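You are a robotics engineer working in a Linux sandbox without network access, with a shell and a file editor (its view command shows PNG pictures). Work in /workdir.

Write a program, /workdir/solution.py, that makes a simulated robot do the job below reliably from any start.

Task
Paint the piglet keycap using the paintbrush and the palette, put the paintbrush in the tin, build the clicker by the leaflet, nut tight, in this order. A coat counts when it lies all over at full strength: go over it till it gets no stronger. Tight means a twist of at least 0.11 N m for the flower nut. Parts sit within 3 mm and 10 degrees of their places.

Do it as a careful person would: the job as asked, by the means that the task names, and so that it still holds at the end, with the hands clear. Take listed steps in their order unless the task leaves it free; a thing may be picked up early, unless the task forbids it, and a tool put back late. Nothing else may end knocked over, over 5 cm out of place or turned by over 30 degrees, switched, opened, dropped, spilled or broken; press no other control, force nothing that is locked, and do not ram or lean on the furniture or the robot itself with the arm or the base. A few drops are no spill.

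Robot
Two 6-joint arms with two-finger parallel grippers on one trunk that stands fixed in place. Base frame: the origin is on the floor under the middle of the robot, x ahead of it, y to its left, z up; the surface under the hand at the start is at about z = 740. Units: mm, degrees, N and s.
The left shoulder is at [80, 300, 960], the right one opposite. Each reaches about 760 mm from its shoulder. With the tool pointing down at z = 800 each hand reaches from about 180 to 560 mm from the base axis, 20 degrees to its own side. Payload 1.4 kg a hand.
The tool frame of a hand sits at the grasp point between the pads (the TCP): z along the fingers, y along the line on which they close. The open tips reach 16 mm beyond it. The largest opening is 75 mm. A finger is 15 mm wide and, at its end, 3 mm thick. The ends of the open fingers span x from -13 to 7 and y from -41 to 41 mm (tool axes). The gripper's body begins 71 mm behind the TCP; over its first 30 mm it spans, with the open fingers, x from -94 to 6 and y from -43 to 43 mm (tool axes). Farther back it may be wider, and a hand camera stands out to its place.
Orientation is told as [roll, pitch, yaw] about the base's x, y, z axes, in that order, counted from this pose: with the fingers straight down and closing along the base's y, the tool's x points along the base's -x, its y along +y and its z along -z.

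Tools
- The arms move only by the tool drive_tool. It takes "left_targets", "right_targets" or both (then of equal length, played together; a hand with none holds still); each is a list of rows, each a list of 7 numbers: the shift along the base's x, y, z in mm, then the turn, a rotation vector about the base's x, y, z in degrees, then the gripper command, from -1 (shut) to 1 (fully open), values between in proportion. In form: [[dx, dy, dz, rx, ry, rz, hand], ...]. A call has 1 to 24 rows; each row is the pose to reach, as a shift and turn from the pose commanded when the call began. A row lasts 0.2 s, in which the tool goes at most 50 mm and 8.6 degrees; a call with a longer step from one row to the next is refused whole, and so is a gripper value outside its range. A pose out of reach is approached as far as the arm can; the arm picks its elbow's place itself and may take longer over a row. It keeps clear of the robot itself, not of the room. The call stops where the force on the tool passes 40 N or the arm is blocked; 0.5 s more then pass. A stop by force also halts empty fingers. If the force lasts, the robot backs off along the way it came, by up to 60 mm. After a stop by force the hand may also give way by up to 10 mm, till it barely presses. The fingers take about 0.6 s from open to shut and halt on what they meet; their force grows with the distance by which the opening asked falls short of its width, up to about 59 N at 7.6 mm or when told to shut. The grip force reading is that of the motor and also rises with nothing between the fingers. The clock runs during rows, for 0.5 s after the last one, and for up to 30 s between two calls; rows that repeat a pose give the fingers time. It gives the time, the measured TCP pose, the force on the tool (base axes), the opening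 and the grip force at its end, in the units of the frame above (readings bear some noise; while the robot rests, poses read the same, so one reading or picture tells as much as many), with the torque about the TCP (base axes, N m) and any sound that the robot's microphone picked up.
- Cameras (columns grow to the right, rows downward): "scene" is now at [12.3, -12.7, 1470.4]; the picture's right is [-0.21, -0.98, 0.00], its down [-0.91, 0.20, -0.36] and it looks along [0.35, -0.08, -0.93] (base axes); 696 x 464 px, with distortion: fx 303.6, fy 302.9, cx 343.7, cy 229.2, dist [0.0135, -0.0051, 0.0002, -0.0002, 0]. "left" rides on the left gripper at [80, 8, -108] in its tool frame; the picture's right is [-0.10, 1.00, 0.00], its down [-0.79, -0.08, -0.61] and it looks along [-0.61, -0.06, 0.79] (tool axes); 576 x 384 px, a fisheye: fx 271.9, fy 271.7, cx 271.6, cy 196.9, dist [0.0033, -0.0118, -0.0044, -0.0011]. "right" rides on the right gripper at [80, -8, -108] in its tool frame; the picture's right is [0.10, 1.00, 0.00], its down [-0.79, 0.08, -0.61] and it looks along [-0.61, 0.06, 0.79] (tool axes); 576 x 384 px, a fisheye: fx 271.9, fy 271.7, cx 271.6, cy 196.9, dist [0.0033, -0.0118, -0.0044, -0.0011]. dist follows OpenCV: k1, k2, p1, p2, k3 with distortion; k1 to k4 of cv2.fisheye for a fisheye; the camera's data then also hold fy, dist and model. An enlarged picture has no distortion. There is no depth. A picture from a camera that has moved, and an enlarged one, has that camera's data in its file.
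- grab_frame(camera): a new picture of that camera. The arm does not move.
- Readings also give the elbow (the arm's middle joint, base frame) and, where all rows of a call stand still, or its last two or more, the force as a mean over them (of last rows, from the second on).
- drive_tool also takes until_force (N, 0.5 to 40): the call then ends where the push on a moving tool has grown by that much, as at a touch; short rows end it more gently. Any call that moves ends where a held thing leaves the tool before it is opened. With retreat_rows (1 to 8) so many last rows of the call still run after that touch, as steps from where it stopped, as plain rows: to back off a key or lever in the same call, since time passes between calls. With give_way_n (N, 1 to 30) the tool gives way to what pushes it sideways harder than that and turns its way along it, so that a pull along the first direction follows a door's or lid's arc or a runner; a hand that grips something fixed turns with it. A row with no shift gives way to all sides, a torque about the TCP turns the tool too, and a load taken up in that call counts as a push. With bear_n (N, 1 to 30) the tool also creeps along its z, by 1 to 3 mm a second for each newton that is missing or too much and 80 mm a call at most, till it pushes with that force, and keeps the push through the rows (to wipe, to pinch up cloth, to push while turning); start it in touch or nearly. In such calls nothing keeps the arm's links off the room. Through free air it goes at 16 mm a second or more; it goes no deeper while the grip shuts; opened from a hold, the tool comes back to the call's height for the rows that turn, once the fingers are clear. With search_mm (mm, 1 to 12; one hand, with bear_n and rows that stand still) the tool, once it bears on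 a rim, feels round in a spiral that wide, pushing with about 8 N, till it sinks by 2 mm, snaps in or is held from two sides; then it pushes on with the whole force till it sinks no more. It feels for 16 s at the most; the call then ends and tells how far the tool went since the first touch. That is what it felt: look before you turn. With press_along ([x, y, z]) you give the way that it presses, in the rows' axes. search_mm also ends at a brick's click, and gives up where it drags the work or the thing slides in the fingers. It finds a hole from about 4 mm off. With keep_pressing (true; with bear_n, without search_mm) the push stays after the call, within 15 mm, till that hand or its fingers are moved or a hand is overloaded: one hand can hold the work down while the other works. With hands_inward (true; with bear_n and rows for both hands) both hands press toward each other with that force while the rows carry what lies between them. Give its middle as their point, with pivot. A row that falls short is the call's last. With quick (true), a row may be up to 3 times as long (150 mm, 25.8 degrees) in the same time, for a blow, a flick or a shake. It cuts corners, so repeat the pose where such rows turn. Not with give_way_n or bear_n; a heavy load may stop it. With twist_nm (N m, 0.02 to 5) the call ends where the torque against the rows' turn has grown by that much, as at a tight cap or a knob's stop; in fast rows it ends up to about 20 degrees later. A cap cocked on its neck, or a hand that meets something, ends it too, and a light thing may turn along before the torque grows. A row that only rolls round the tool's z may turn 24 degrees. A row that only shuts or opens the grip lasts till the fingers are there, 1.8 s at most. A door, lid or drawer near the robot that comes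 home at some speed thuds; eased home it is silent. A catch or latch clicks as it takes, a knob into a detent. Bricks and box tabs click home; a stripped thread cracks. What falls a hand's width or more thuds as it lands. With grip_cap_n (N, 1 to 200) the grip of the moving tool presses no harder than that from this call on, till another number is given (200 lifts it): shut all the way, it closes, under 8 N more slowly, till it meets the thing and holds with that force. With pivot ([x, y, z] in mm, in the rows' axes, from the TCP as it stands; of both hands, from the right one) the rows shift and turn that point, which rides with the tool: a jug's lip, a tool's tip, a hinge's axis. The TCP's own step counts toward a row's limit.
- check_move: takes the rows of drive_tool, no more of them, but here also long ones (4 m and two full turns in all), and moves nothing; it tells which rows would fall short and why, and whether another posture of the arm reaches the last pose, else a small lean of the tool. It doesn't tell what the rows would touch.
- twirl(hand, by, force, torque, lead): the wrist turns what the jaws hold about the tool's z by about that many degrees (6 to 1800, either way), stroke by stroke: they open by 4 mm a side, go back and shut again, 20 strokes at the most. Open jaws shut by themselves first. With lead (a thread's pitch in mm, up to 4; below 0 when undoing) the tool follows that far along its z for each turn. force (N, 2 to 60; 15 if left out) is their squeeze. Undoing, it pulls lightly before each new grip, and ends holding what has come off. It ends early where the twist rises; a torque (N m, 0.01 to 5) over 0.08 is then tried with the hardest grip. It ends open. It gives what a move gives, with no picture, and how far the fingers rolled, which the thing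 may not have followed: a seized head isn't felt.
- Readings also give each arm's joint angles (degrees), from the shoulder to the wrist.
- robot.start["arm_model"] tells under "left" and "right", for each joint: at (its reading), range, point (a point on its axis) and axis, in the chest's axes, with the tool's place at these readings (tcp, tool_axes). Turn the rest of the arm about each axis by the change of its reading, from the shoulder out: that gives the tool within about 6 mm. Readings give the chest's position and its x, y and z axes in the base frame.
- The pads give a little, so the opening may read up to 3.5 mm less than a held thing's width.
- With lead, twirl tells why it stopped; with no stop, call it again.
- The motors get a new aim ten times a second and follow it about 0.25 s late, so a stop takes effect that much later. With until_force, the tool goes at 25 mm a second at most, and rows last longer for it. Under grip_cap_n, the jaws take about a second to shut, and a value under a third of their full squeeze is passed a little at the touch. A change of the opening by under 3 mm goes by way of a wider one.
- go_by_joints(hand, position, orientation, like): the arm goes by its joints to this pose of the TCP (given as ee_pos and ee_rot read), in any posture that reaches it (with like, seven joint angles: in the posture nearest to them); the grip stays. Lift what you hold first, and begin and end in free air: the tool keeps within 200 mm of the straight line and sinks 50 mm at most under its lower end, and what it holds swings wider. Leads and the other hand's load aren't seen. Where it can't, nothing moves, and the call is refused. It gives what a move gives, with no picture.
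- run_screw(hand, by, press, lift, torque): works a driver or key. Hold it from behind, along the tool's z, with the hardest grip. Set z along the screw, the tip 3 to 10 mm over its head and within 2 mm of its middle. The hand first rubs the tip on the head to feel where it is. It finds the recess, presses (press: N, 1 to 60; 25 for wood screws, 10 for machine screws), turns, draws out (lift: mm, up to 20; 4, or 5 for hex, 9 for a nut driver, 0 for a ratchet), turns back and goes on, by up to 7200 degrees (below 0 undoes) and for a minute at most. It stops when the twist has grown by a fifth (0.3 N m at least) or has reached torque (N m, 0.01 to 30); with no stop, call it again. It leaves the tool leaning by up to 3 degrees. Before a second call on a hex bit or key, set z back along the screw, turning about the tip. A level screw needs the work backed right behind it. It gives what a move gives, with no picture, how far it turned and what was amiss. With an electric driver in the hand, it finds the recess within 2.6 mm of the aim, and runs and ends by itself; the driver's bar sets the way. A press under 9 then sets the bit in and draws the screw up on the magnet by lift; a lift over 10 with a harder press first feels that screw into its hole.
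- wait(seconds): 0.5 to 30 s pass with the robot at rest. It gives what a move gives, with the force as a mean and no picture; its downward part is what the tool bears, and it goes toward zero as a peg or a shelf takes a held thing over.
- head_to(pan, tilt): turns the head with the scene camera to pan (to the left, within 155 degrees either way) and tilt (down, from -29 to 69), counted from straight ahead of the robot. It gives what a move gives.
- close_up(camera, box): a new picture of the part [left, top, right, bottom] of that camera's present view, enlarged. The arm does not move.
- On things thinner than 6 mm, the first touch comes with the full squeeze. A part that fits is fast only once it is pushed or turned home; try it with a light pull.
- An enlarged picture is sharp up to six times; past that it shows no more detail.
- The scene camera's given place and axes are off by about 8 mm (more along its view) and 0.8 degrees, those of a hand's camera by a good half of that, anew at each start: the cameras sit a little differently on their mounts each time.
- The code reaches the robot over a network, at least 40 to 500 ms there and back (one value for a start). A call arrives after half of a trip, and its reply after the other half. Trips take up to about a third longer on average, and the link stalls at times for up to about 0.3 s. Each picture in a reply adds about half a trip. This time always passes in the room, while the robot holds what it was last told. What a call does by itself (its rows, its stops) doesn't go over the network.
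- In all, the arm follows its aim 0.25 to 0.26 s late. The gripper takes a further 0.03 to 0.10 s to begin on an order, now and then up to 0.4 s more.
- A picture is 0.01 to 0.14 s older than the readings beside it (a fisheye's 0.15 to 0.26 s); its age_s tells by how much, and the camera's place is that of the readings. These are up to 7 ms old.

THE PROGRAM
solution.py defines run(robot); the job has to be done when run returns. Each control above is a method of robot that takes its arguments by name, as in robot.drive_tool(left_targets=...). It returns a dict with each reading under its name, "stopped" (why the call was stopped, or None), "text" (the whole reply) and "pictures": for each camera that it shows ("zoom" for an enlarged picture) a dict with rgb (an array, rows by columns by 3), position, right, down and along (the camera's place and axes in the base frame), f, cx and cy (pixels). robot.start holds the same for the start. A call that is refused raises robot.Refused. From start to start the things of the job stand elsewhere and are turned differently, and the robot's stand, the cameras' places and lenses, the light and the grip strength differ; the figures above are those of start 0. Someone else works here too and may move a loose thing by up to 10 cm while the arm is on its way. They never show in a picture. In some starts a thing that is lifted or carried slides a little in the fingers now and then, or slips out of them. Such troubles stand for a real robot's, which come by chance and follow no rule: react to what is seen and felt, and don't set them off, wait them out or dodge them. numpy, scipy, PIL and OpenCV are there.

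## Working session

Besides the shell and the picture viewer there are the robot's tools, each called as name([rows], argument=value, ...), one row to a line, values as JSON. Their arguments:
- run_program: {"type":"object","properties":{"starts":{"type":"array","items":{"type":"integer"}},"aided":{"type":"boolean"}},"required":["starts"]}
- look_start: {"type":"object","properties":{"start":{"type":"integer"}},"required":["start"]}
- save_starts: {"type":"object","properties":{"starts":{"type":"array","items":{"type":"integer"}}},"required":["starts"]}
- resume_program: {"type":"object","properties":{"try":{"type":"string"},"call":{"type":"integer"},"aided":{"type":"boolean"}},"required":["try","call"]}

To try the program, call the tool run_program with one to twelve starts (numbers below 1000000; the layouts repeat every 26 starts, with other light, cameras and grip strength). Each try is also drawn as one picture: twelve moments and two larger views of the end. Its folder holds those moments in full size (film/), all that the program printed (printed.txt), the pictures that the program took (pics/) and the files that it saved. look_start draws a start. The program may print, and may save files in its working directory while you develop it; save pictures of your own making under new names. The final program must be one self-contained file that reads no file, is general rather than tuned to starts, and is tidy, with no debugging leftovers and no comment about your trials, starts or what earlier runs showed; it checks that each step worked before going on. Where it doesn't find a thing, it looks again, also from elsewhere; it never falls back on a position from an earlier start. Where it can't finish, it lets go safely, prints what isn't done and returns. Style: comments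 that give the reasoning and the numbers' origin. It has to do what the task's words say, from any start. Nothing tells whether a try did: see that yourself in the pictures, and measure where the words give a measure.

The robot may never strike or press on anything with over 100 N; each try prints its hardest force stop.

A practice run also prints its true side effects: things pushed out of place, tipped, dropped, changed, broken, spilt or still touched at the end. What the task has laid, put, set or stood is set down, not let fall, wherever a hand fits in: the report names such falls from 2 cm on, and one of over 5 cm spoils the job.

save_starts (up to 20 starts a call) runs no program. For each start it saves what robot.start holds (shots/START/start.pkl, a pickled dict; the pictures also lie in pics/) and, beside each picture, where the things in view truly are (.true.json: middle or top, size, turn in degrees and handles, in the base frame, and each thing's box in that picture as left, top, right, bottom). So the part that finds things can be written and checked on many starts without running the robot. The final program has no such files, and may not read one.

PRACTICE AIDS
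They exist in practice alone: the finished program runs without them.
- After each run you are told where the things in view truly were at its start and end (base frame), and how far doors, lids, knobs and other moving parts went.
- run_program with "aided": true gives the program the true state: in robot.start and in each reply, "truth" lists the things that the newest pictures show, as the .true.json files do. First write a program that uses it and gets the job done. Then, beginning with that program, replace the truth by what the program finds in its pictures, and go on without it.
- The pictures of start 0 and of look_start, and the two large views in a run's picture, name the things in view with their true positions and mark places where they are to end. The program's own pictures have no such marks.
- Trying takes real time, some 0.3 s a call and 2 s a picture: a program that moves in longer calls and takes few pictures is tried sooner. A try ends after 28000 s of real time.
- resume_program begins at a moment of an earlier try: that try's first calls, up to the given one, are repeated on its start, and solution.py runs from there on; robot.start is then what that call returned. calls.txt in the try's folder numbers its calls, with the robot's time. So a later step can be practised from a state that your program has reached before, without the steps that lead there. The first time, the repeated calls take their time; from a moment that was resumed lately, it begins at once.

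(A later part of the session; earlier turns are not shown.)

run_program(starts=[0,23,24,4,2,7,8,17], aided=true)

```text
start 0: the program ran to its end; ended at 114 s after 75 calls; force stops 0; side effects: none; picture: runs/054_start0/film.png
truly, at the start (base frame, mm): paintbrush middle [310.0, -308.0, 762.0], turned 2.0 degrees; piglet keycap middle [246.0, 120.0, 747.0], turned -40.0 degrees; palette middle [400.0, -224.0, 745.0], turned -104.0 degrees; tin top [229.0, -242.0, 744.0], turned -94.0 degrees; clicker base middle [275.0, -48.0, 759.0], turned -4.0 degrees; clicker cover middle [512.0, 285.0, 744.0], turned 163.0 degrees; flower nut middle [244.0, 279.0, 747.0], turned 67.0 degrees; hen keycap middle [354.0, 281.0, 747.0], turned 106.0 degrees; cow keycap middle [388.0, 50.0, 747.0], turned -85.0 degrees; panda keycap middle [209.0, 194.0, 747.0], turned -91.0 degrees; brush rest middle [311.0, -313.0, 752.0], turned -88.0 degrees; tin middle [229.0, -242.0, 749.0], turned -94.0 degrees; fourth switch stem middle [311.0, -50.0, 774.0], slid to -0.0 (shut 0.0, open 3.0); third switch stem middle [273.0, -48.0, 774.0], slid to -0.0 (shut 0.0, open 3.0); leaflet middle [582.0, -49.0, 873.0], turned -90.0 degrees; second switch stem middle [235.0, -45.0, 774.0], slid to -0.0 (shut 0.0, open 3.0)
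truly, at the end (base frame, mm): paintbrush middle [310.0, -308.0, 762.0], turned 2.0 degrees; piglet keycap middle [187.0, 69.0, 747.0], turned -49.0 degrees; palette middle [400.0, -224.0, 745.0], turned -104.0 degrees; tin top [229.0, -242.0, 744.0], turned -94.0 degrees; clicker base middle [275.0, -48.0, 759.0], turned -4.0 degrees; clicker cover middle [512.0, 285.0, 744.0], turned 163.0 degrees; flower nut middle [244.0, 279.0, 747.0], turned 67.0 degrees; hen keycap middle [354.0, 281.0, 747.0], turned 106.0 degrees; cow keycap middle [388.0, 50.0, 747.0], turned -85.0 degrees; panda keycap middle [209.0, 194.0, 747.0], turned -91.0 degrees; brush rest middle [311.0, -313.0, 752.0], turned -88.0 degrees; tin middle [229.0, -242.0, 749.0], turned -94.0 degrees
truly, parts that move: fourth switch stem slides from 0 (shut) to 3 (open) mm: -0 at the start, -0 to -0 on the way, -0 at the end; third switch stem slides from 0 (shut) to 3 (open) mm: -0 at the start, -0 to -0 on the way, -0 at the end; second switch stem slides from 0 (shut) to 3 (open) mm: -0 at the start, -0 to -0 on the way, -0 at the end; first switch stem slides from 0 (shut) to 3 (open) mm: -0 at the start, -0 to -0 on the way, -0 at the end
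paint the piglet's first wall: the left arm has come to the end of its reach
paint the piglet's first wall: the piglet has been moved
paint the piglet's first wall: the left arm has come to the end of its reach
paint the piglet's first wall: the left arm has come to the end of its reach
paint the piglet's first wall: the left arm has come to the end of its reach
paint the piglet's first wall: the left arm has come to the end of its reach
paint the piglet's first wall: the left arm has come to the end of its reach
paint the piglet's first wall: the left arm has come to the end of its reach
Not done: paint the piglet's first wall; paint the piglet's second wall; paint the piglet's third wall; paint the piglet's fourth wall; put the brush in the tin; lay the piglet down; make room to build; put the cover on; put the nut on; tighten the nut; click the hen on; click the cow on; click the panda on; click the piglet on; take the hands away

start 23: the program ran to its end; ended at 1511 s after 733 calls; force stops 0; side effects: none; picture: runs/054_start23/film.png
truly, at the start (base frame, mm): paintbrush middle [412.0, -391.0, 762.0], turned -2.0 degrees; piglet keycap middle [360.0, -69.0, 747.0], turned -110.0 degrees; palette middle [501.0, -342.0, 745.0], turned -103.0 degrees; tin top [323.0, -372.0, 744.0], turned -81.0 degrees; clicker base middle [433.0, -163.0, 759.0], turned -161.0 degrees; clicker cover middle [516.0, 102.0, 744.0], turned -94.0 degrees; flower nut middle [371.0, 156.0, 747.0], turned 166.0 degrees; hen keycap middle [437.0, 39.0, 747.0], turned 116.0 degrees; cow keycap middle [453.0, -53.0, 747.0], turned -25.0 degrees; panda keycap middle [290.0, -63.0, 747.0], turned 159.0 degrees; fourth switch stem middle [399.0, -175.0,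 774.0], slid to -0.0 (shut 0.0, open 3.0); brush rest middle [413.0, -396.0, 752.0], turned -92.0 degrees; tin middle [323.0, -372.0, 749.0], turned -81.0 degrees; third switch stem middle [435.0, -162.0, 774.0], slid to -0.0 (shut 0.0, open 3.0); second switch stem middle [471.0, -150.0, 774.0], slid to -0.0 (shut 0.0, open 3.0); first switch stem middle [507.0, -138.0, 774.0], slid to -0.0 (shut 0.0, open 3.0)
truly, at the end (base frame, mm): paintbrush middle [318.0, -375.0, 749.0], turned 10.0 degrees; piglet keycap middle [321.0, -129.0, 781.0], turned -122.0 degrees; palette middle [502.0, -342.0, 745.0], turned -103.0 degrees; tin top [318.0, -372.0, 744.0], turned -81.0 degrees; clicker base middle [340.0, -99.0, 759.0], turned -122.0 degrees; clicker cover middle [340.0, -99.0, 762.0], turned -122.0 degrees; flower nut middle [295.0, -171.0, 774.0], turned 83.0 degrees; hen keycap middle [381.0, -32.0, 781.0], turned -122.0 degrees; cow keycap middle [361.0, -65.0, 781.0], turned -122.0 degrees; panda keycap middle [341.0, -97.0, 781.0], turned -122.0 degrees; tin middle [318.0, -372.0, 749.0], turned -81.0 degrees; brush rest middle [413.0, -396.0, 752.0], turned -92.0 degrees; fourth switch stem middle [321.0, -129.0, 774.0], slid to -0.0 (shut 0.0, open 3.0)
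truly, parts that move: fourth switch stem slides from 0 (shut) to 3 (open) mm: -0 at the start, -0 to 3 on the way, -0 at the end; third switch stem slides from 0 (shut) to 3 (open) mm: -0 at the start, -0 to 3 on the way, -0 at the end; second switch stem slides from 0 (shut) to 3 (open) mm: -0 at the start, -0 to 3 on the way, -0 at the end; first switch stem slides from 0 (shut) to 3 (open) mm: -0 at the start, -0 to 3 on the way, -0 at the end
put the cover on: the cover has caught on the switches
Done.

start 24: the program ran to its end; ended at 1459 s after 829 calls; force stops 0; side effects: none; picture: runs/054_start24/film.png
truly, at the start (base frame, mm): paintbrush middle [456.0, -296.0, 762.0], turned 18.0 degrees; piglet keycap middle [518.0, 20.0, 747.0], turned -109.0 degrees; palette middle [555.0, -361.0, 745.0], turned 87.0 degrees; tin top [360.0, -299.0, 744.0], turned -94.0 degrees; clicker base middle [418.0, -126.0, 759.0], turned 0.0 degrees; clicker cover middle [676.0, 233.0, 744.0], turned -160.0 degrees; flower nut middle [572.0, 336.0, 747.0], turned -76.0 degrees; hen keycap middle [451.0, 178.0, 747.0], turned 170.0 degrees; cow keycap middle [572.0, -26.0, 747.0], turned 168.0 degrees; panda keycap middle [402.0, 242.0, 747.0], turned 90.0 degrees; tin middle [360.0, -299.0, 749.0], turned -94.0 degrees; brush rest middle [458.0, -300.0, 752.0], turned -72.0 degrees; second switch stem middle [378.0, -126.0, 774.0], slid to -0.0 (shut 0.0, open 3.0); third switch stem middle [416.0, -126.0, 774.0], slid to -0.0 (shut 0.0, open 3.0); first switch stem middle [340.0, -127.0, 774.0], slid to -0.0 (shut 0.0, open 3.0); fourth switch stem middle [454.0, -126.0, 774.0], slid to -0.0 (shut 0.0, open 3.0)
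truly, at the end (base frame, mm): paintbrush middle [351.0, -301.0, 748.0], turned -4.0 degrees; piglet keycap middle [430.0, 47.0, 781.0], turned 58.0 degrees; palette middle [555.0, -361.0, 745.0], turned 88.0 degrees; tin top [356.0, -299.0, 744.0], turned -94.0 degrees; clicker base middle [411.0, 16.0, 759.0], turned 58.0 degrees; clicker cover middle [411.0, 16.0, 762.0], turned 57.0 degrees; flower nut middle [456.0, 88.0, 774.0], turned 27.0 degrees; hen keycap middle [369.0, -50.0, 781.0], turned 57.0 degrees; cow keycap middle [389.0, -17.0, 781.0], turned 57.0 degrees; panda keycap middle [409.0, 15.0, 781.0], turned 58.0 degrees; tin middle [356.0, -299.0, 749.0], turned -94.0 degrees; brush rest middle [457.0, -301.0, 752.0], turned -72.0 degrees
truly, parts that move: second switch stem slides from 0 (shut) to 3 (open) mm: -0 at the start, -0 to 3 on the way, -0 at the end; third switch stem slides from 0 (shut) to 3 (open) mm: -0 at the start, -0 to 3 on the way, -0 at the end; first switch stem slides from 0 (shut) to 3 (open) mm: -0 at the start, -0 to 3 on the way, -0 at the end; fourth switch stem slides from 0 (shut) to 3 (open) mm: -0 at the start, -0 to 3 on the way, -0 at the end
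paint the piglet's fourth wall: the coat has stopped short of full strength
put the cover on: the cover has been moved
Done.

start 4: the program ran to its end; ended at 1193 s after 626 calls; force stops 0; side effects: none; picture: runs/054_start4/film.png
truly, at the start (base frame, mm): paintbrush middle [314.0, -168.0, 762.0], turned 1.0 degrees; piglet keycap middle [324.0, 124.0, 747.0], turned -7.0 degrees; palette middle [475.0, -348.0, 745.0], turned -119.0 degrees; tin top [209.0, -276.0, 744.0], turned -94.0 degrees; clicker base middle [387.0, 115.0, 759.0], turned 91.0 degrees; clicker cover middle [494.0, 345.0, 744.0], turned -45.0 degrees; flower nut middle [294.0, 281.0, 747.0], turned -115.0 degrees; hen keycap middle [259.0, 354.0, 747.0], turned -61.0 degrees; cow keycap middle [258.0, 155.0, 747.0], turned 86.0 degrees; panda keycap middle [301.0, 225.0, 747.0], turned 153.0 degrees; fourth switch stem middle [386.0, 151.0, 774.0], slid to -0.0 (shut 0.0, open 3.0); brush rest middle [315.0, -173.0, 752.0], turned -89.0 degrees; third switch stem middle [387.0, 113.0, 774.0], slid to -0.0 (shut 0.0, open 3.0); tin middle [209.0, -276.0, 749.0], turned -94.0 degrees; second switch stem middle [388.0, 75.0, 774.0], slid to -0.0 (shut 0.0, open 3.0); first switch stem middle [389.0, 37.0, 774.0], slid to -0.0 (shut 0.0, open 3.0)
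truly, at the end (base frame, mm): paintbrush middle [190.0, -271.0, 749.0], turned -7.0 degrees; piglet keycap middle [328.0, -24.0, 747.0], turned 36.0 degrees; palette middle [475.0, -348.0, 745.0], turned -120.0 degrees; tin top [215.0, -276.0, 744.0], turned -97.0 degrees; clicker base middle [373.0, 118.0, 759.0], turned 89.0 degrees; clicker cover middle [373.0, 119.0, 762.0], turned 89.0 degrees; flower nut middle [375.0, 203.0, 774.0], turned 86.0 degrees; hen keycap middle [255.0, 357.0, 747.0], turned 89.0 degrees; cow keycap middle [258.0, 155.0, 747.0], turned 86.0 degrees; panda keycap middle [301.0, 225.0, 747.0], turned 153.0 degrees; tin middle [215.0, -276.0, 749.0], turned -97.0 degrees; brush rest middle [314.0, -173.0, 752.0], turned -89.0 degrees; fourth switch stem middle [374.0, 154.0, 774.0], slid to -0.0 (shut 0.0, open 3.0); third switch stem middle [373.0, 116.0, 774.0], slid to -0.0 (shut 0.0, open 3.0)
truly, parts that move: fourth switch stem slides from 0 (shut) to 3 (open) mm: -0 at the start, -0 to -0 on the way, -0 at the end; third switch stem slides from 0 (shut) to 3 (open) mm: -0 at the start, -0 to -0 on the way, -0 at the end; second switch stem slides from 0 (shut) to 3 (open) mm: -0 at the start, -0 to -0 on the way, -0 at the end; first switch stem slides from 0 (shut) to 3 (open) mm: -0 at the start, -0 to -0 on the way, -0 at the end
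paint the piglet's first wall: the piglet has been moved
click the hen on: the left arm has come to the end of its reach
click the hen on: the left arm has come to the end of its reach
click the hen on: the left arm has come to the end of its reach
click the hen on: the left arm has come to the end of its reach
click the hen on: the left arm has come to the end of its reach
click the hen on: the left arm has come to the end of its reach
click the hen on: the left arm has come to the end of its reach
click the hen on: the left arm has come to the end of its reach
Not done: click the hen on; click the cow on; click the panda on; click the piglet on; take the hands away

start 2: the program ran to its end; ended at 1620 s after 757 calls; force stops 0; side effects: none; picture: runs/054_start2/film.png
truly, at the start (base frame, mm): paintbrush middle [410.0, -324.0, 762.0], turned 4.0 degrees; piglet keycap middle [424.0, 61.0, 747.0], turned 139.0 degrees; palette middle [499.0, -232.0, 745.0], turned -78.0 degrees; tin top [333.0, -280.0, 744.0], turned -91.0 degrees; clicker base middle [403.0, -66.0, 759.0], turned -12.0 degrees; clicker cover middle [561.0, 159.0, 744.0], turned -66.0 degrees; flower nut middle [343.0, 375.0, 747.0], turned 132.0 degrees; hen keycap middle [344.0, 172.0, 747.0], turned 43.0 degrees; cow keycap middle [460.0, 128.0, 747.0], turned 118.0 degrees; panda keycap middle [278.0, 217.0, 747.0], turned 95.0 degrees; brush rest middle [411.0, -329.0, 752.0], turned -86.0 degrees; tin middle [333.0, -280.0, 749.0], turned -91.0 degrees; fourth switch stem middle [438.0, -73.0, 774.0], slid to -0.0 (shut 0.0, open 3.0); third switch stem middle [401.0, -66.0, 774.0], slid to -0.0 (shut 0.0, open 3.0); second switch stem middle [364.0,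 -58.0, 774.0], slid to -0.0 (shut 0.0, open 3.0); first switch stem middle [327.0, -50.0, 774.0], slid to -0.0 (shut 0.0, open 3.0)
truly, at the end (base frame, mm): paintbrush middle [332.0, -279.0, 749.0], turned -1.0 degrees; piglet keycap middle [394.0, 43.0, 781.0], turned -43.0 degrees; palette middle [500.0, -232.0, 745.0], turned -78.0 degrees; tin top [333.0, -280.0, 744.0], turned -91.0 degrees; clicker base middle [368.0, 68.0, 759.0], turned -43.0 degrees; clicker cover middle [369.0, 68.0, 762.0], turned -43.0 degrees; flower nut middle [430.0, 9.0, 774.0], turned -125.0 degrees; hen keycap middle [311.0, 121.0, 781.0], turned -43.0 degrees; cow keycap middle [339.0, 95.0, 781.0], turned -44.0 degrees; panda keycap middle [367.0, 69.0, 781.0], turned -43.0 degrees; brush rest middle [412.0, -327.0, 752.0], turned -86.0 degrees; tin middle [333.0, -280.0, 749.0], turned -91.0 degrees
truly, parts that move: fourth switch stem slides from 0 (shut) to 3 (open) mm: -0 at the start, -0 to 3 on the way, -0 at the end; third switch stem slides from 0 (shut) to 3 (open) mm: -0 at the start, -0 to 3 on the way, -0 at the end; second switch stem slides from 0 (shut) to 3 (open) mm: -0 at the start, -0 to 3 on the way, -0 at the end; first switch stem slides from 0 (shut) to 3 (open) mm: -0 at the start, -0 to 3 on the way, -0 at the end
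put the nut on: the left arm has come to the end of its reach
tighten the nut: a finger has caught on the nut
Done.

start 7: the program ran to its end; ended at 1675 s after 791 calls; force stops 0; side effects: none; picture: runs/054_start7/film.png
truly, at the start (base frame, mm): paintbrush middle [364.0, -377.0, 762.0], turned 14.0 degrees; piglet keycap middle [310.0, -27.0, 747.0], turned -87.0 degrees; palette middle [464.0, -335.0, 745.0], turned 92.0 degrees; tin top [264.0, -359.0, 744.0], turned -98.0 degrees; clicker base middle [400.0, -63.0, 759.0], turned 75.0 degrees; clicker cover middle [581.0, 197.0, 744.0], turned -26.0 degrees; flower nut middle [331.0, 243.0, 747.0], turned 142.0 degrees; hen keycap middle [423.0, 163.0, 747.0], turned -48.0 degrees; cow keycap middle [320.0, 104.0, 747.0], turned 125.0 degrees; panda keycap middle [315.0, 22.0, 747.0], turned 4.0 degrees; brush rest middle [365.0, -382.0, 752.0], turned -76.0 degrees; first switch stem middle [380.0, -139.0, 774.0], slid to -0.0 (shut 0.0, open 3.0); tin middle [264.0, -359.0, 749.0], turned -98.0 degrees; second switch stem middle [390.0, -102.0, 774.0], slid to -0.0 (shut 0.0, open 3.0); third switch stem middle [399.0, -65.0, 774.0], slid to -0.0 (shut 0.0, open 3.0); leaflet middle [623.0, -138.0, 873.0], turned -91.0 degrees
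truly, at the end (base frame, mm): paintbrush middle [257.0, -360.0, 748.0], turned -10.0 degrees; piglet keycap middle [414.0, 91.0, 781.0], turned 69.0 degrees; palette middle [464.0, -336.0, 745.0], turned 92.0 degrees; tin top [259.0, -358.0, 744.0], turned -98.0 degrees; clicker base middle [401.0, 57.0, 759.0], turned 69.0 degrees; clicker cover middle [401.0, 58.0, 762.0], turned 69.0 degrees; flower nut middle [431.0, 137.0, 774.0], turned -57.0 degrees; hen keycap middle [373.0, -16.0, 781.0], turned 69.0 degrees; cow keycap middle [386.0, 20.0, 781.0], turned 69.0 degrees; panda keycap middle [400.0, 55.0, 781.0], turned 69.0 degrees; brush rest middle [366.0, -382.0, 752.0], turned -76.0 degrees; tin middle [259.0, -358.0, 749.0], turned -98.0 degrees
truly, parts that move: first switch stem slides from 0 (shut) to 3 (open) mm: -0 at the start, -0 to 3 on the way, -0 at the end; second switch stem slides from 0 (shut) to 3 (open) mm: -0 at the start, -0 to 3 on the way, -0 at the end; third switch stem slides from 0 (shut) to 3 (open) mm: -0 at the start, -0 to 3 on the way, -0 at the end; fourth switch stem slides from 0 (shut) to 3 (open) mm: -0 at the start, -0 to 3 on the way, -0 at the end
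put the cover on: the cover has caught on the switches
put the cover on: the base is not where it was
put the nut on: the nut is not where it was
put the nut on: the nut has missed the stud
put the nut on: the base has been moved
click the hen on: the hen has been moved
Done.

start 8: the program ran to its end; ended at 1251 s after 708 calls; force stops 0; side effects: none; picture: runs/054_start8/film.png
truly, at the start (base frame, mm): paintbrush middle [384.0, -278.0, 762.0], turned -11.0 degrees; piglet keycap middle [408.0, 132.0, 747.0], turned -81.0 degrees; palette middle [561.0, -237.0, 745.0], turned -4.0 degrees; tin top [247.0, -130.0, 744.0], turned 87.0 degrees; clicker base middle [432.0, -40.0, 759.0], turned 98.0 degrees; clicker cover middle [481.0, 235.0, 744.0], turned -85.0 degrees; flower nut middle [451.0, 440.0, 747.0], turned 154.0 degrees; hen keycap middle [278.0, 255.0, 747.0], turned -5.0 degrees; cow keycap middle [366.0, 274.0, 747.0], turned 119.0 degrees; panda keycap middle [300.0, 326.0, 747.0], turned -29.0 degrees; brush rest middle [384.0, -283.0, 752.0], turned -101.0 degrees; first switch stem middle [443.0, -117.0, 774.0], slid to -0.0 (shut 0.0, open 3.0); second switch stem middle [437.0, -80.0, 774.0], slid to -0.0 (shut 0.0, open 3.0); tin middle [247.0, -130.0, 749.0], turned 87.0 degrees; third switch stem middle [432.0, -42.0, 774.0], slid to -0.0 (shut 0.0, open 3.0); fourth switch stem middle [427.0, -4.0, 774.0], slid to -0.0 (shut 0.0, open 3.0)
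truly, at the end (base frame, mm): paintbrush middle [239.0, -126.0, 748.0], turned 176.0 degrees; piglet keycap middle [365.0, 110.0, 781.0], turned 88.0 degrees; palette middle [561.0, -238.0, 745.0], turned -4.0 degrees; tin top [243.0, -130.0, 744.0], turned 87.0 degrees; clicker base middle [364.0, 74.0, 759.0], turned 88.0 degrees; clicker cover middle [364.0, 74.0, 762.0], turned 88.0 degrees; flower nut middle [367.0, 159.0, 774.0], turned 153.0 degrees; hen keycap middle [361.0, -4.0, 781.0], turned 88.0 degrees; cow keycap middle [362.0, 34.0, 781.0], turned 88.0 degrees; panda keycap middle [364.0, 72.0, 781.0], turned 88.0 degrees; brush rest middle [384.0, -283.0, 752.0], turned -101.0 degrees; tin middle [243.0, -130.0, 749.0], turned 87.0 degrees
truly, parts that move: first switch stem slides from 0 (shut) to 3 (open) mm: -0 at the start, -0 to 3 on the way, -0 at the end; second switch stem slides from 0 (shut) to 3 (open) mm: -0 at the start, -0 to 3 on the way, -0 at the end; third switch stem slides from 0 (shut) to 3 (open) mm: -0 at the start, -0 to 3 on the way, -0 at the end; fourth switch stem slides from 0 (shut) to 3 (open) mm: -0 at the start, -0 to 3 on the way, -0 at the end
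Done.

start 17: the program ran to its end; ended at 1522 s after 804 calls; force stops 0; side effects: none; picture: runs/054_start17/film.png
truly, at the start (base frame, mm): paintbrush middle [427.0, -259.0, 762.0], turned -3.0 degrees; piglet keycap middle [306.0, 18.0, 747.0], turned -51.0 degrees; palette middle [580.0, -356.0, 745.0], turned -37.0 degrees; tin top [265.0, -238.0, 744.0], turned -97.0 degrees; clicker base middle [450.0, -11.0, 759.0], turned 108.0 degrees; clicker cover middle [576.0, 333.0, 744.0], turned -122.0 degrees; flower nut middle [388.0, 238.0, 747.0], turned -5.0 degrees; hen keycap middle [276.0, 233.0, 747.0], turned -64.0 degrees; cow keycap middle [483.0, 198.0, 747.0], turned 21.0 degrees; panda keycap middle [360.0, 124.0, 747.0], turned 13.0 degrees; brush rest middle [427.0, -264.0, 752.0], turned -93.0 degrees; tin middle [265.0, -238.0, 749.0], turned -97.0 degrees; first switch stem middle [474.0, -85.0, 774.0], slid to -0.0 (shut 0.0, open 3.0); second switch stem middle [462.0, -49.0, 774.0], slid to -0.0 (shut 0.0, open 3.0); fourth switch stem middle [439.0, 23.0, 774.0], slid to -0.0 (shut 0.0, open 3.0); third switch stem middle [451.0, -13.0, 774.0], slid to -0.0 (shut 0.0, open 3.0)
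truly, at the end (base frame, mm): paintbrush middle [259.0, -237.0, 749.0], turned 173.0 degrees; piglet keycap middle [408.0, 82.0, 781.0], turned 43.0 degrees; palette middle [581.0, -356.0, 745.0], turned -38.0 degrees; tin top [262.0, -238.0, 744.0], turned -97.0 degrees; clicker base middle [383.0, 57.0, 759.0], turned 44.0 degrees; clicker cover middle [382.0, 57.0, 762.0], turned 44.0 degrees; flower nut middle [444.0, 117.0, 774.0], turned -19.0 degrees; hen keycap middle [327.0, 3.0, 781.0], turned 44.0 degrees; cow keycap middle [354.0, 30.0, 781.0], turned 44.0 degrees; panda keycap middle [381.0, 56.0, 781.0], turned 44.0 degrees; tin middle [262.0, -238.0, 749.0], turned -97.0 degrees; brush rest middle [428.0, -264.0, 752.0], turned -93.0 degrees
truly, parts that move: first switch stem slides from 0 (shut) to 3 (open) mm: -0 at the start, -0 to 3 on the way, -0 at the end; second switch stem slides from 0 (shut) to 3 (open) mm: -0 at the start, -0 to 3 on the way, -0 at the end; fourth switch stem slides from 0 (shut) to 3 (open) mm: -0 at the start, -0 to 3 on the way, -0 at the end; third switch stem slides from 0 (shut) to 3 (open) mm: -0 at the start, -0 to 3 on the way, -0 at the end
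Done.
```

```bash
cd /workdir; for s in 0 4 2; do echo == $s; grep -B3 'reach' runs/054_start$s/log.txt | grep -v TROUBLE | cut -c1-420 | head -16; done; grep -l 'text:.*reach' runs/05[34]*/log.txt
```

```text
== 0
[56 77]    > drive l 5 [-49.8, -48.8, -15.8, -3.9, -1.7, -26.5, 0.3]  => [249.9, 121.6, 810.3] [-0.1, -16.5, -131.4] F [-0.5, 0.1, -0.5] T [0.01, -0.03, 0.04] w 46.90 0.00 
[57 77] see left piglet share 0.93 seen 1.00 chi 5 [3.31 0.92 0.07 0.24 0.03 0.05] [0.11 0.15 0.29 0.22 0.27 0.18] #50
[58 79]    > drive l 6 [-4.2, -2.1, -30.4, -0.3, 0.3, -0.5, 0.3]  => [245.9, 117.8, 785.5] [0.2, -16.6, -132.2] F [0.9, 1.5, 2.8] T [0.06, 0.04, -0.05] w 46.90 0.10 
[58 79]    text: left hand out of reach, approached as far as the arm can: row 4 (row 4: the arm would meet the robot's body; short by 5.0 mm and 0.0 degrees) | left joints allow a turn about the tool's z of: [0.0, -220.0]
--
[64 83] route left 0 80 1.00 
[65 90]    > drive l 22 [-68.5, -14.7, 78.9, 30.3, 37.9, 114.1, 0.3]  => [178.1, 101.6, 890.8] [-21.5, 16.9, -12.3] F [-4.6, 1.4, 0.7] T [0.03, -0.11, -0.04] w 46.90 0.10 
[66 94]    > drive l 12 [12.7, -29.6, -77.5, 15.1, 18.9, 41.9, 0.3]  => [191.8, 70.9, 823.4] [-1.7, 31.5, 38.6] F [-2.9, 2.2, 1.4] T [0.05, -0.02, -0.02] w 46.90 0.00 
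[66 94]    text: left hand out of reach, approached as far as the arm can: row 11 (row 11: the arm would meet the robot's body; short by 11.0 mm and 0.0 degrees) | left joints allow a turn about the tool's z of: [80.0, 0.0]
--
[66 94] relay piglet -inf 4.94 [240.  80. 740.   0.   0. -90.] ('left', Grasp(width=29, height=7, tip=2, x=0, yaw=90, lean=30)) 
[66 94] route left 0 80 1.00 
[67 96]    > drive l 10 [-1.3, 2.5, -10.4, -0.1, 0.6, 0.3, 0.3]  => [192.5, 72.4, 829.8] [-1.0, 32.1, 39.8] F [-1.8, -0.1, 1.0] T [0.03, 0.07, 0.0] w 46.90 0.00 
[67 96]    text: left hand out of reach, approached as far as the arm can: row 9 (row 9: the arm would meet the robot's body; short by 15.0 mm and 0.0 degrees) | left joints allow a turn about the tool's z of: [80.0, 0.0]
--
[67 96] relay piglet -inf 4.94 [240.  80. 740.   0.   0. -90.] ('left', Grasp(width=29, height=7, tip=2, x=0, yaw=90, lean=30)) 
== 4
[617 1180] see left hen share 0.75 seen 1.00 chi 2 [ 0.02 -2.96  0.2  -0.5   0.04  0.01] [0.16 0.13 0.31 0.42 0.31 0.22] #226
[617 1180] route left 0 50 4.03 
[618 1183]    > drive l 22 [-30.2, 2.5, 51.2, 4.0, 1.8, -131.7, 0.3]  => [222.6, 354.1, 840.7] [-0.6, -2.3, 36.8] F [0.3, -0.1, -0.7] T [0.01, -0.02, 0.02] w 47.20 0.10 
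[618 1183]    text: left hand out of reach, approached as far as the arm can: row 12 (row 12: the arm would meet the robot's body; short by 3.0 mm and 7.0 degrees) | left joints allow a turn about the tool's z of: [0.0, -110.0]
[618 1183] STEP click the hen on 
[618 1183] route left 0 0 0.70 
[619 1184]    > drive l 19 [30.1, 4.1, -29.8, 4.7, 1.0, -125.2, 0.3]  => [222.5, 354.1, 840.7] [-0.6, -2.3, 36.8] F [1.3, 0.4, 0.0] T [0.04, -0.01, 0.04] w 47.20 0.00 
[619 1184]    text: left hand out of reach, approached as far as the arm can: row 1 (row 1: the arm would meet the robot's body; short by 3.0 mm and 7.0 degrees) | left joints allow a turn about the tool's z of: [0.0, -110.0]
[619 1184] STEP click the hen on 
[619 1184] route left 0 0 0.67 
[620 1186]    > drive l 19 [30.2, 4.1, -29.8, 4.7, 1.0, -125.2, 0.3]  => [222.5, 354.1, 840.7] [-0.6, -2.3, 36.8] F [0.9, 0.1, -0.2] T [0.01, -0.01, 0.0] w 47.20 0.00 
[620 1186]    text: left hand out of reach, approached as far as the arm can: row 1 (row 1: the arm would meet the robot's body; short by 3.0 mm and 7.0 degrees) | left joints allow a turn about the tool's z of: [0.0, -110.0]
[620 1186] STEP click the hen on 
[620 1186] route left 0 0 0.67 
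[621 1187]    > drive l 19 [30.2, 4.1, -29.8, 4.7, 1.0, -125.2, 0.3]  => [222.5, 354.1, 840.7] [-0.6, -2.3, 36.8] F [0.7, 0.5, -0.8] T [-0.05, 0.0, 0.05] w 47.20 0.20 
[621 1187]    text: left hand out of reach, approached as far as the arm can: row 1 (row 1: the arm would meet the robot's body; short by 3.0 mm and 7.0 degrees) | left joints allow a turn about the tool's z of: [0.0, -110.0]
== 2
[471 939] see left base share 0.62 seen 0.75 chi 8 [-0.95  0.95 -1.21  0.65  0.15 -0.08] [0.31 0.28 0.52 0.5  0.3  0.18] #209
[472 939] stud 0.96 27 [-0.1   0.02] #210
[473 943]    > drive l 14 [-2.7, -4.1, -27.2, -0.5, -0.2, -71.9, -1.0]  => [418.7, -4.3, 811.9] [-0.5, 0.0, -162.6] F [1.8, -1.9, -0.9] T [0.04, 0.05, 0.0] w 25.10 57.80 
[473 943]    text: left hand out of reach, approached as far as the arm can: row 6 (row 6: joint 6 at its end (1 is at the shoulder); short by 3.0 mm and 7.0 degrees) | left joints allow a turn about the tool's z of: [0.0, -240.0]
runs/054_start0/log.txt
runs/054_start2/log.txt
runs/054_start4/log.txt
```

```bash
cd /workdir; ls; wc -l src/*; ls runs | tail -20
```

```text
dev
pics
runs
shots
solution.py
src
src_bak_0010
src_bak_0130
src_old1
start0
view
   149 src/p1_geometry.py
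   318 src/p2_shapes.py
   255 src/p3_vision.py
   272 src/p4_senses.py
   236 src/p5_motion.py
   425 src/p6_handling.py
   240 src/p7_painting.py
   299 src/p8_building.py
    73 src/p9_job.py
  2267 total
047_start10
048_start5
049_start5
050_start5
051_start10
052_start10
053_start0
053_start13
053_start15
053_start3
053_start5
053_start6
054_start0
054_start17
054_start2
054_start23
054_start24
054_start4
054_start7
054_start8
```

```bash
cd /workdir; cat src/p5*
```

```text
# ---------------------------------------------------------------------------------------------
# Moving the arms clear of things
# ---------------------------------------------------------------------------------------------

# The hand as balls (x, y, z, radius in the tool's frame): the gripper's round body, its motor and
# the wrist about the roll axis, then the camera, its stalk and its line of sight.
HAND_BALLS = np.array(
    [(-44 + 34 * np.cos(a), 34 * np.sin(a), -78, 18) for a in np.radians(range(0, 360, 45))]
    + [(-44, 0, -118, 36), (-44, 0, -170, 42), (80, 0, -108, 24), (35, 0, -112, 14),
       (56, 0, -71, 0)])
# The slab that carries the shoulders (middle, half size), as the cameras show its edges.
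PLATE = (at(0, 0, 822), np.array([159.0, 450.0, 35.0]))
OPEN, SHUT = 75.0, 0.0
LEAFLET_MARGIN = 12.0       # it is light and tips easily


def finger_balls(width):
    balls = []
    for z in (15.6, 9, 2, -6, -16, -28, -40, -53, -66):
        rear, thick = (np.interp(-z, [-row[0] for row in FINGER], [row[k] for row in FINGER])
                       for k in (1, 2))
        balls += [(x, way * (width + thick) / 2, z - min(thick / 2, 1.5), thick / 2)
                  for x in np.linspace(rear, FINGER_FRONT, 3) for way in (1, -1)]
    return np.array(balls)


def box_distances(box, balls):
    """How far each ball is from a box; below nil inside it."""
    pose, half = box
    beyond = np.abs((balls[:, :3] - pose[:3, 3]) @ pose[:3, :3]) - half
    return norm(np.maximum(beyond, 0)) + np.minimum(beyond.max(1), 0) - balls[:, 3]


def arm_balls(side, q, hand):
    """The forearm, the wrist and the balls `hand`, in the base frame."""
    elbow, wrist, tool = arm_frames(side, q)
    links = np.vstack([np.linspace(elbow[:3, 3], wrist[:3, 3], 5), apply(wrist, (50, 0, -74))])
    return np.vstack([np.c_[links, np.full(6, 45)], np.c_[apply(tool, hand[:, :3]), hand[:, 3]]])


def whole_arm(side, q, width):
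    return arm_balls(side, q, np.vstack([HAND_BALLS, finger_balls(width)[::5]]))


class Room:
    """What an arm must keep clear of, with a given opening and load."""

    def __init__(self, side, width, boxes, other_arm, load=None):
        self.side, self.boxes, self.other_arm = side, boxes, other_arm
        self.hand = np.vstack([HAND_BALLS, finger_balls(width)])
        if load is not None:
            self.hand = np.vstack([self.hand, np.c_[load, np.zeros(len(load))]])

    def clearance(self, q):
        balls = arm_balls(self.side, q, self.hand)
        least = min(box_distances(box, balls).min() for box in self.boxes)
        # Only the fingers and their load come near the table.
        body = balls[:len(balls) - len(self.hand) + len(HAND_BALLS)]
        least = min(least, (body[:, 2] - body[:, 3]).min() - TABLE_Z)
        if self.other_arm is not None:
            apart = norm(balls[:, None, :3] - self.other_arm[:, :3])
            least = min(least, (apart - balls[:, 3:] - self.other_arm[:, 3]).min() - 15)
        return least

    def ease(self, *tools):
        """How well the arm can take up all these poses, in mm or degrees to spare."""
        postures = [inverse(self.side, tool) for tool in tools]
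        least = min(joint_room(q) for q in postures) - 3        # the readings are off by this
        return least if least <= 0 else min(least, *(self.clearance(q) for q in postures))


class Arms(Senses):
    """Moves by the true poses that Senses gives."""

    def __init__(self, robot):
        super().__init__(robot)
        self.openings = {side: OPEN for side in SIDE}
        self.fixtures = {"plate": PLATE}
        self.grip_widths = {}       # hand: the opening when it took its load
        self.lost = set()           # things to be searched for before they are used
        self.leaflet_margin = LEAFLET_MARGIN

    def box(self, name, pose=None):
        pose = self.place(name) if pose is None else pose
        if name == "leaflet":
            lean = np.degrees(np.arctan(LEAFLET_LEAN))
            return pose @ ry(lean) @ at(50, 0, 148), np.array([50, 210, 148]) + self.leaflet_margin
        size = self.kinds[name].size
        return pose @ up(size[2] / 2), size / 2

    def load_points(self, name, hold):
        """Points on the edges of a held thing's box, in the tool's frame."""
        length, width, height = self.kinds[name].size
        xs = np.linspace(-length / 2, length / 2, int(length / 20) + 2)
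        return apply(hold, list(itertools.product(xs, (-width / 2, width / 2), (0, height))))

    def boxes(self, ignore=()):
        boxes = {**self.fixtures, **{name: self.box(name) for name in self.lifts}}
        return [box for name, box in boxes.items() if name not in ignore]

    def room(self, side, width=None, ignore=(), load=None, alone=False, table=False):
        """load: a thing and its pose in the tool's frame. alone: the other arm will make way."""
        boxes = self.boxes(ignore)
        if table:
            boxes.append((up(TABLE_Z - 500), np.array([2000.0, 2000.0, 500.0])))
        other = other_side(side)
        other_arm = None if alone else whole_arm(other, self.joints(other), self.width(other))
        return Room(side, self.width(side) if width is None else width, boxes, other_arm,
                    None if load is None else self.load_points(*load))

    def drive(self, side, shifts, **options):
        """Play rows; a stop that was not asked for is trouble."""
        grip = 2 * self.openings[side] / OPEN - 1
        rows = [[*map(float, shift), float(grip)] for shift in shifts]
        stopped = self.call("drive_tool", **{side + "_targets": rows}, **options)["stopped"]
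        if side in self.loads and self.width(side) < self.grip_widths[side] - 4:
            self.lose(side)
        if stopped and not options:
            raise Trouble(f"the {side} arm was stopped: {stopped}")
        if "out of reach" in self.reading["text"]:      # the rows after that one are left out
            raise Trouble(f"the {side} arm has come to the end of its reach")
        return stopped

    def lose(self, side):
        name, _ = self.loads[side]
        self.note_place(name, self.camera(side) @ self.loads.pop(side)[1])
        self.lost.add(name)
        raise Trouble(f"the {name} slipped out of the {side} hand")

    def open_to(self, side, width):
        if width != self.openings[side]:
            self.openings[side] = min(width, OPEN)
            self.drive(side, np.zeros((2, 6)))

    def aim(self, side, tool):
        """What the motors read when the tool truly has this pose."""
        return forward(side, inverse(side, tool) - self.joint_error(side))

    def shift_to(self, side, tool):
        return shift_between(self.read(side), self.aim(side, tool))

    def trace(self, side, tools, **options):
        """Go through poses, a row each, from the first one, which is where the tool was sent."""
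        start, *aims = (self.aim(side, tool) for tool in tools)
        return self.drive(side, [shift_between(start, aim) for aim in aims], **options)

    def rise(self, side, height, step=12.0):
        self.shift(side, np.r_[0, 0, height, 0, 0, 0], step)

    def shift(self, side, shift, step=20.0, rest=2, **options):
        """Go in a straight line, `step` mm a row, and rest for the arm to catch up."""
        count = int(np.clip(max(norm(shift[:3]) / step, norm(shift[3:]) / 6) + 1, 1, 24 - rest))
        shares = np.minimum(np.arange(1, count + rest + 1) / count, 1)
        return self.drive(side, shares[:, None] * shift, **options)

    def move(self, side, tool, step=20.0, **options):
        return self.shift(side, self.shift_to(side, tool), step, **options)

    def settle(self, side, tool, within=1.0, tries=5):
        """Bring the tool to a pose within so many mm sideways and twice that in height.

        The joints stick and then jump by millimetres, but they lag alike each time they come
        down the same way. So each correction is made in a hop of 10 mm.
        """
        for attempt in range(tries):
            shift = self.shift_to(side, tool)
            miss = max(norm(shift[:2]), abs(shift[2]) / 2, 1.5 * norm(shift[3:]))
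            if miss < within and attempt:
                return
            if miss > 10:
                self.shift(side, shift, 10.0)
                continue
            share = 1.0 if miss > 1.5 else 0.7
            self.drive(side, [share * shift + (0, 0, hop, 0, 0, 0)
                              for hop in (10, 10, 7.5, 5, 2.5, 0, 0)])

    def route(self, side, goal, room):
        """Postures from here to the goal: as low as leaves 15 mm, drawn in if need be."""
        start, best = self.tool(side), None
        ends = [inverse(side, start), inverse(side, goal)]
        for inward, rise in itertools.product((0, 70, 150), (0, 15, 30, 50, 80, 130)):
            height = min(start[2, 3], goal[2, 3]) + rise
            corners = []
            for end, q in zip((start, goal), ends):
                back = apply(rz(q[0]), (-inward, 0, max(0, height - end[2, 3])))
                corners.append(inverse(side, at(*back) @ end))
            if min(map(joint_room, corners)) < min(0, *map(joint_room, ends)):
                continue
            legs = [self.leg(side, a, b) for a, b in
                    zip([ends[0], *corners], [*corners, ends[1]])]
            # The first and last legs need be no freer than their ends are.
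            wanted = [min(15, room.clearance(ends[0]) - 1), 15, min(15, room.clearance(ends[1]) - 1)]
            spare = min(room.clearance(q) - need for leg, need in zip(legs, wanted)
                        for q in np.linspace(leg[0], leg[-1], 2 * len(leg)))
            if best is None or spare > best[0]:
                best = spare, legs
            if spare >= 0:
                break
        self.log("route", side, inward, rise, best and best[0])  #D
        if best is None or best[0] < -9:
            raise Trouble(f"the {side} arm has no free way")
        # Each leg begins with its corner once more, so that the trailing arm does not cut it.
        return [q for leg in best[1] if np.abs(leg[0] - leg[-1]).max() > 0.01 for q in leg]

    @staticmethod
    def leg(side, start, end):
        """Even steps in the joints, within a row's 50 mm and 8.6 degrees."""
        tools = [forward(side, q) for q in np.linspace(start, end, 9)]
        steps = np.array([shift_between(a, b) for a, b in zip(tools, tools[1:])])
        count = int(8 * max(norm(steps[:, :3]).max() / 35, norm(steps[:, 3:]).max() / 7)) + 1
        return np.linspace(start, end, count + 1)

    def travel(self, side, goal):
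        load = (self.loads[side][0], self.hold(side)) if side in self.loads else None
        postures = self.route(side, goal, self.room(side, load=load, table=True))
        aims = [forward(side, q - self.joint_error(side)) for q in postures + postures[-1:]]
        start = self.read(side)
        for first in range(1, len(aims), 22):
            rows = aims[first:first + 22]
            self.drive(side, [shift_between(start, aim) for aim in rows])
            start = rows[-1]

    def park(self, side):
        if norm(self.shift_to(side, parked(side))[:3]) > 60:
            self.travel(side, parked(side))


def parked(side):
    """Swung out to its side, where the arm hides nothing and leaves the other one free."""
    return at(290, 530 * SIDE[side], 930) @ rz(45 * SIDE[side]) @ DOWN


def other_side(side):
    return "left" if side == "right" else "right"
```

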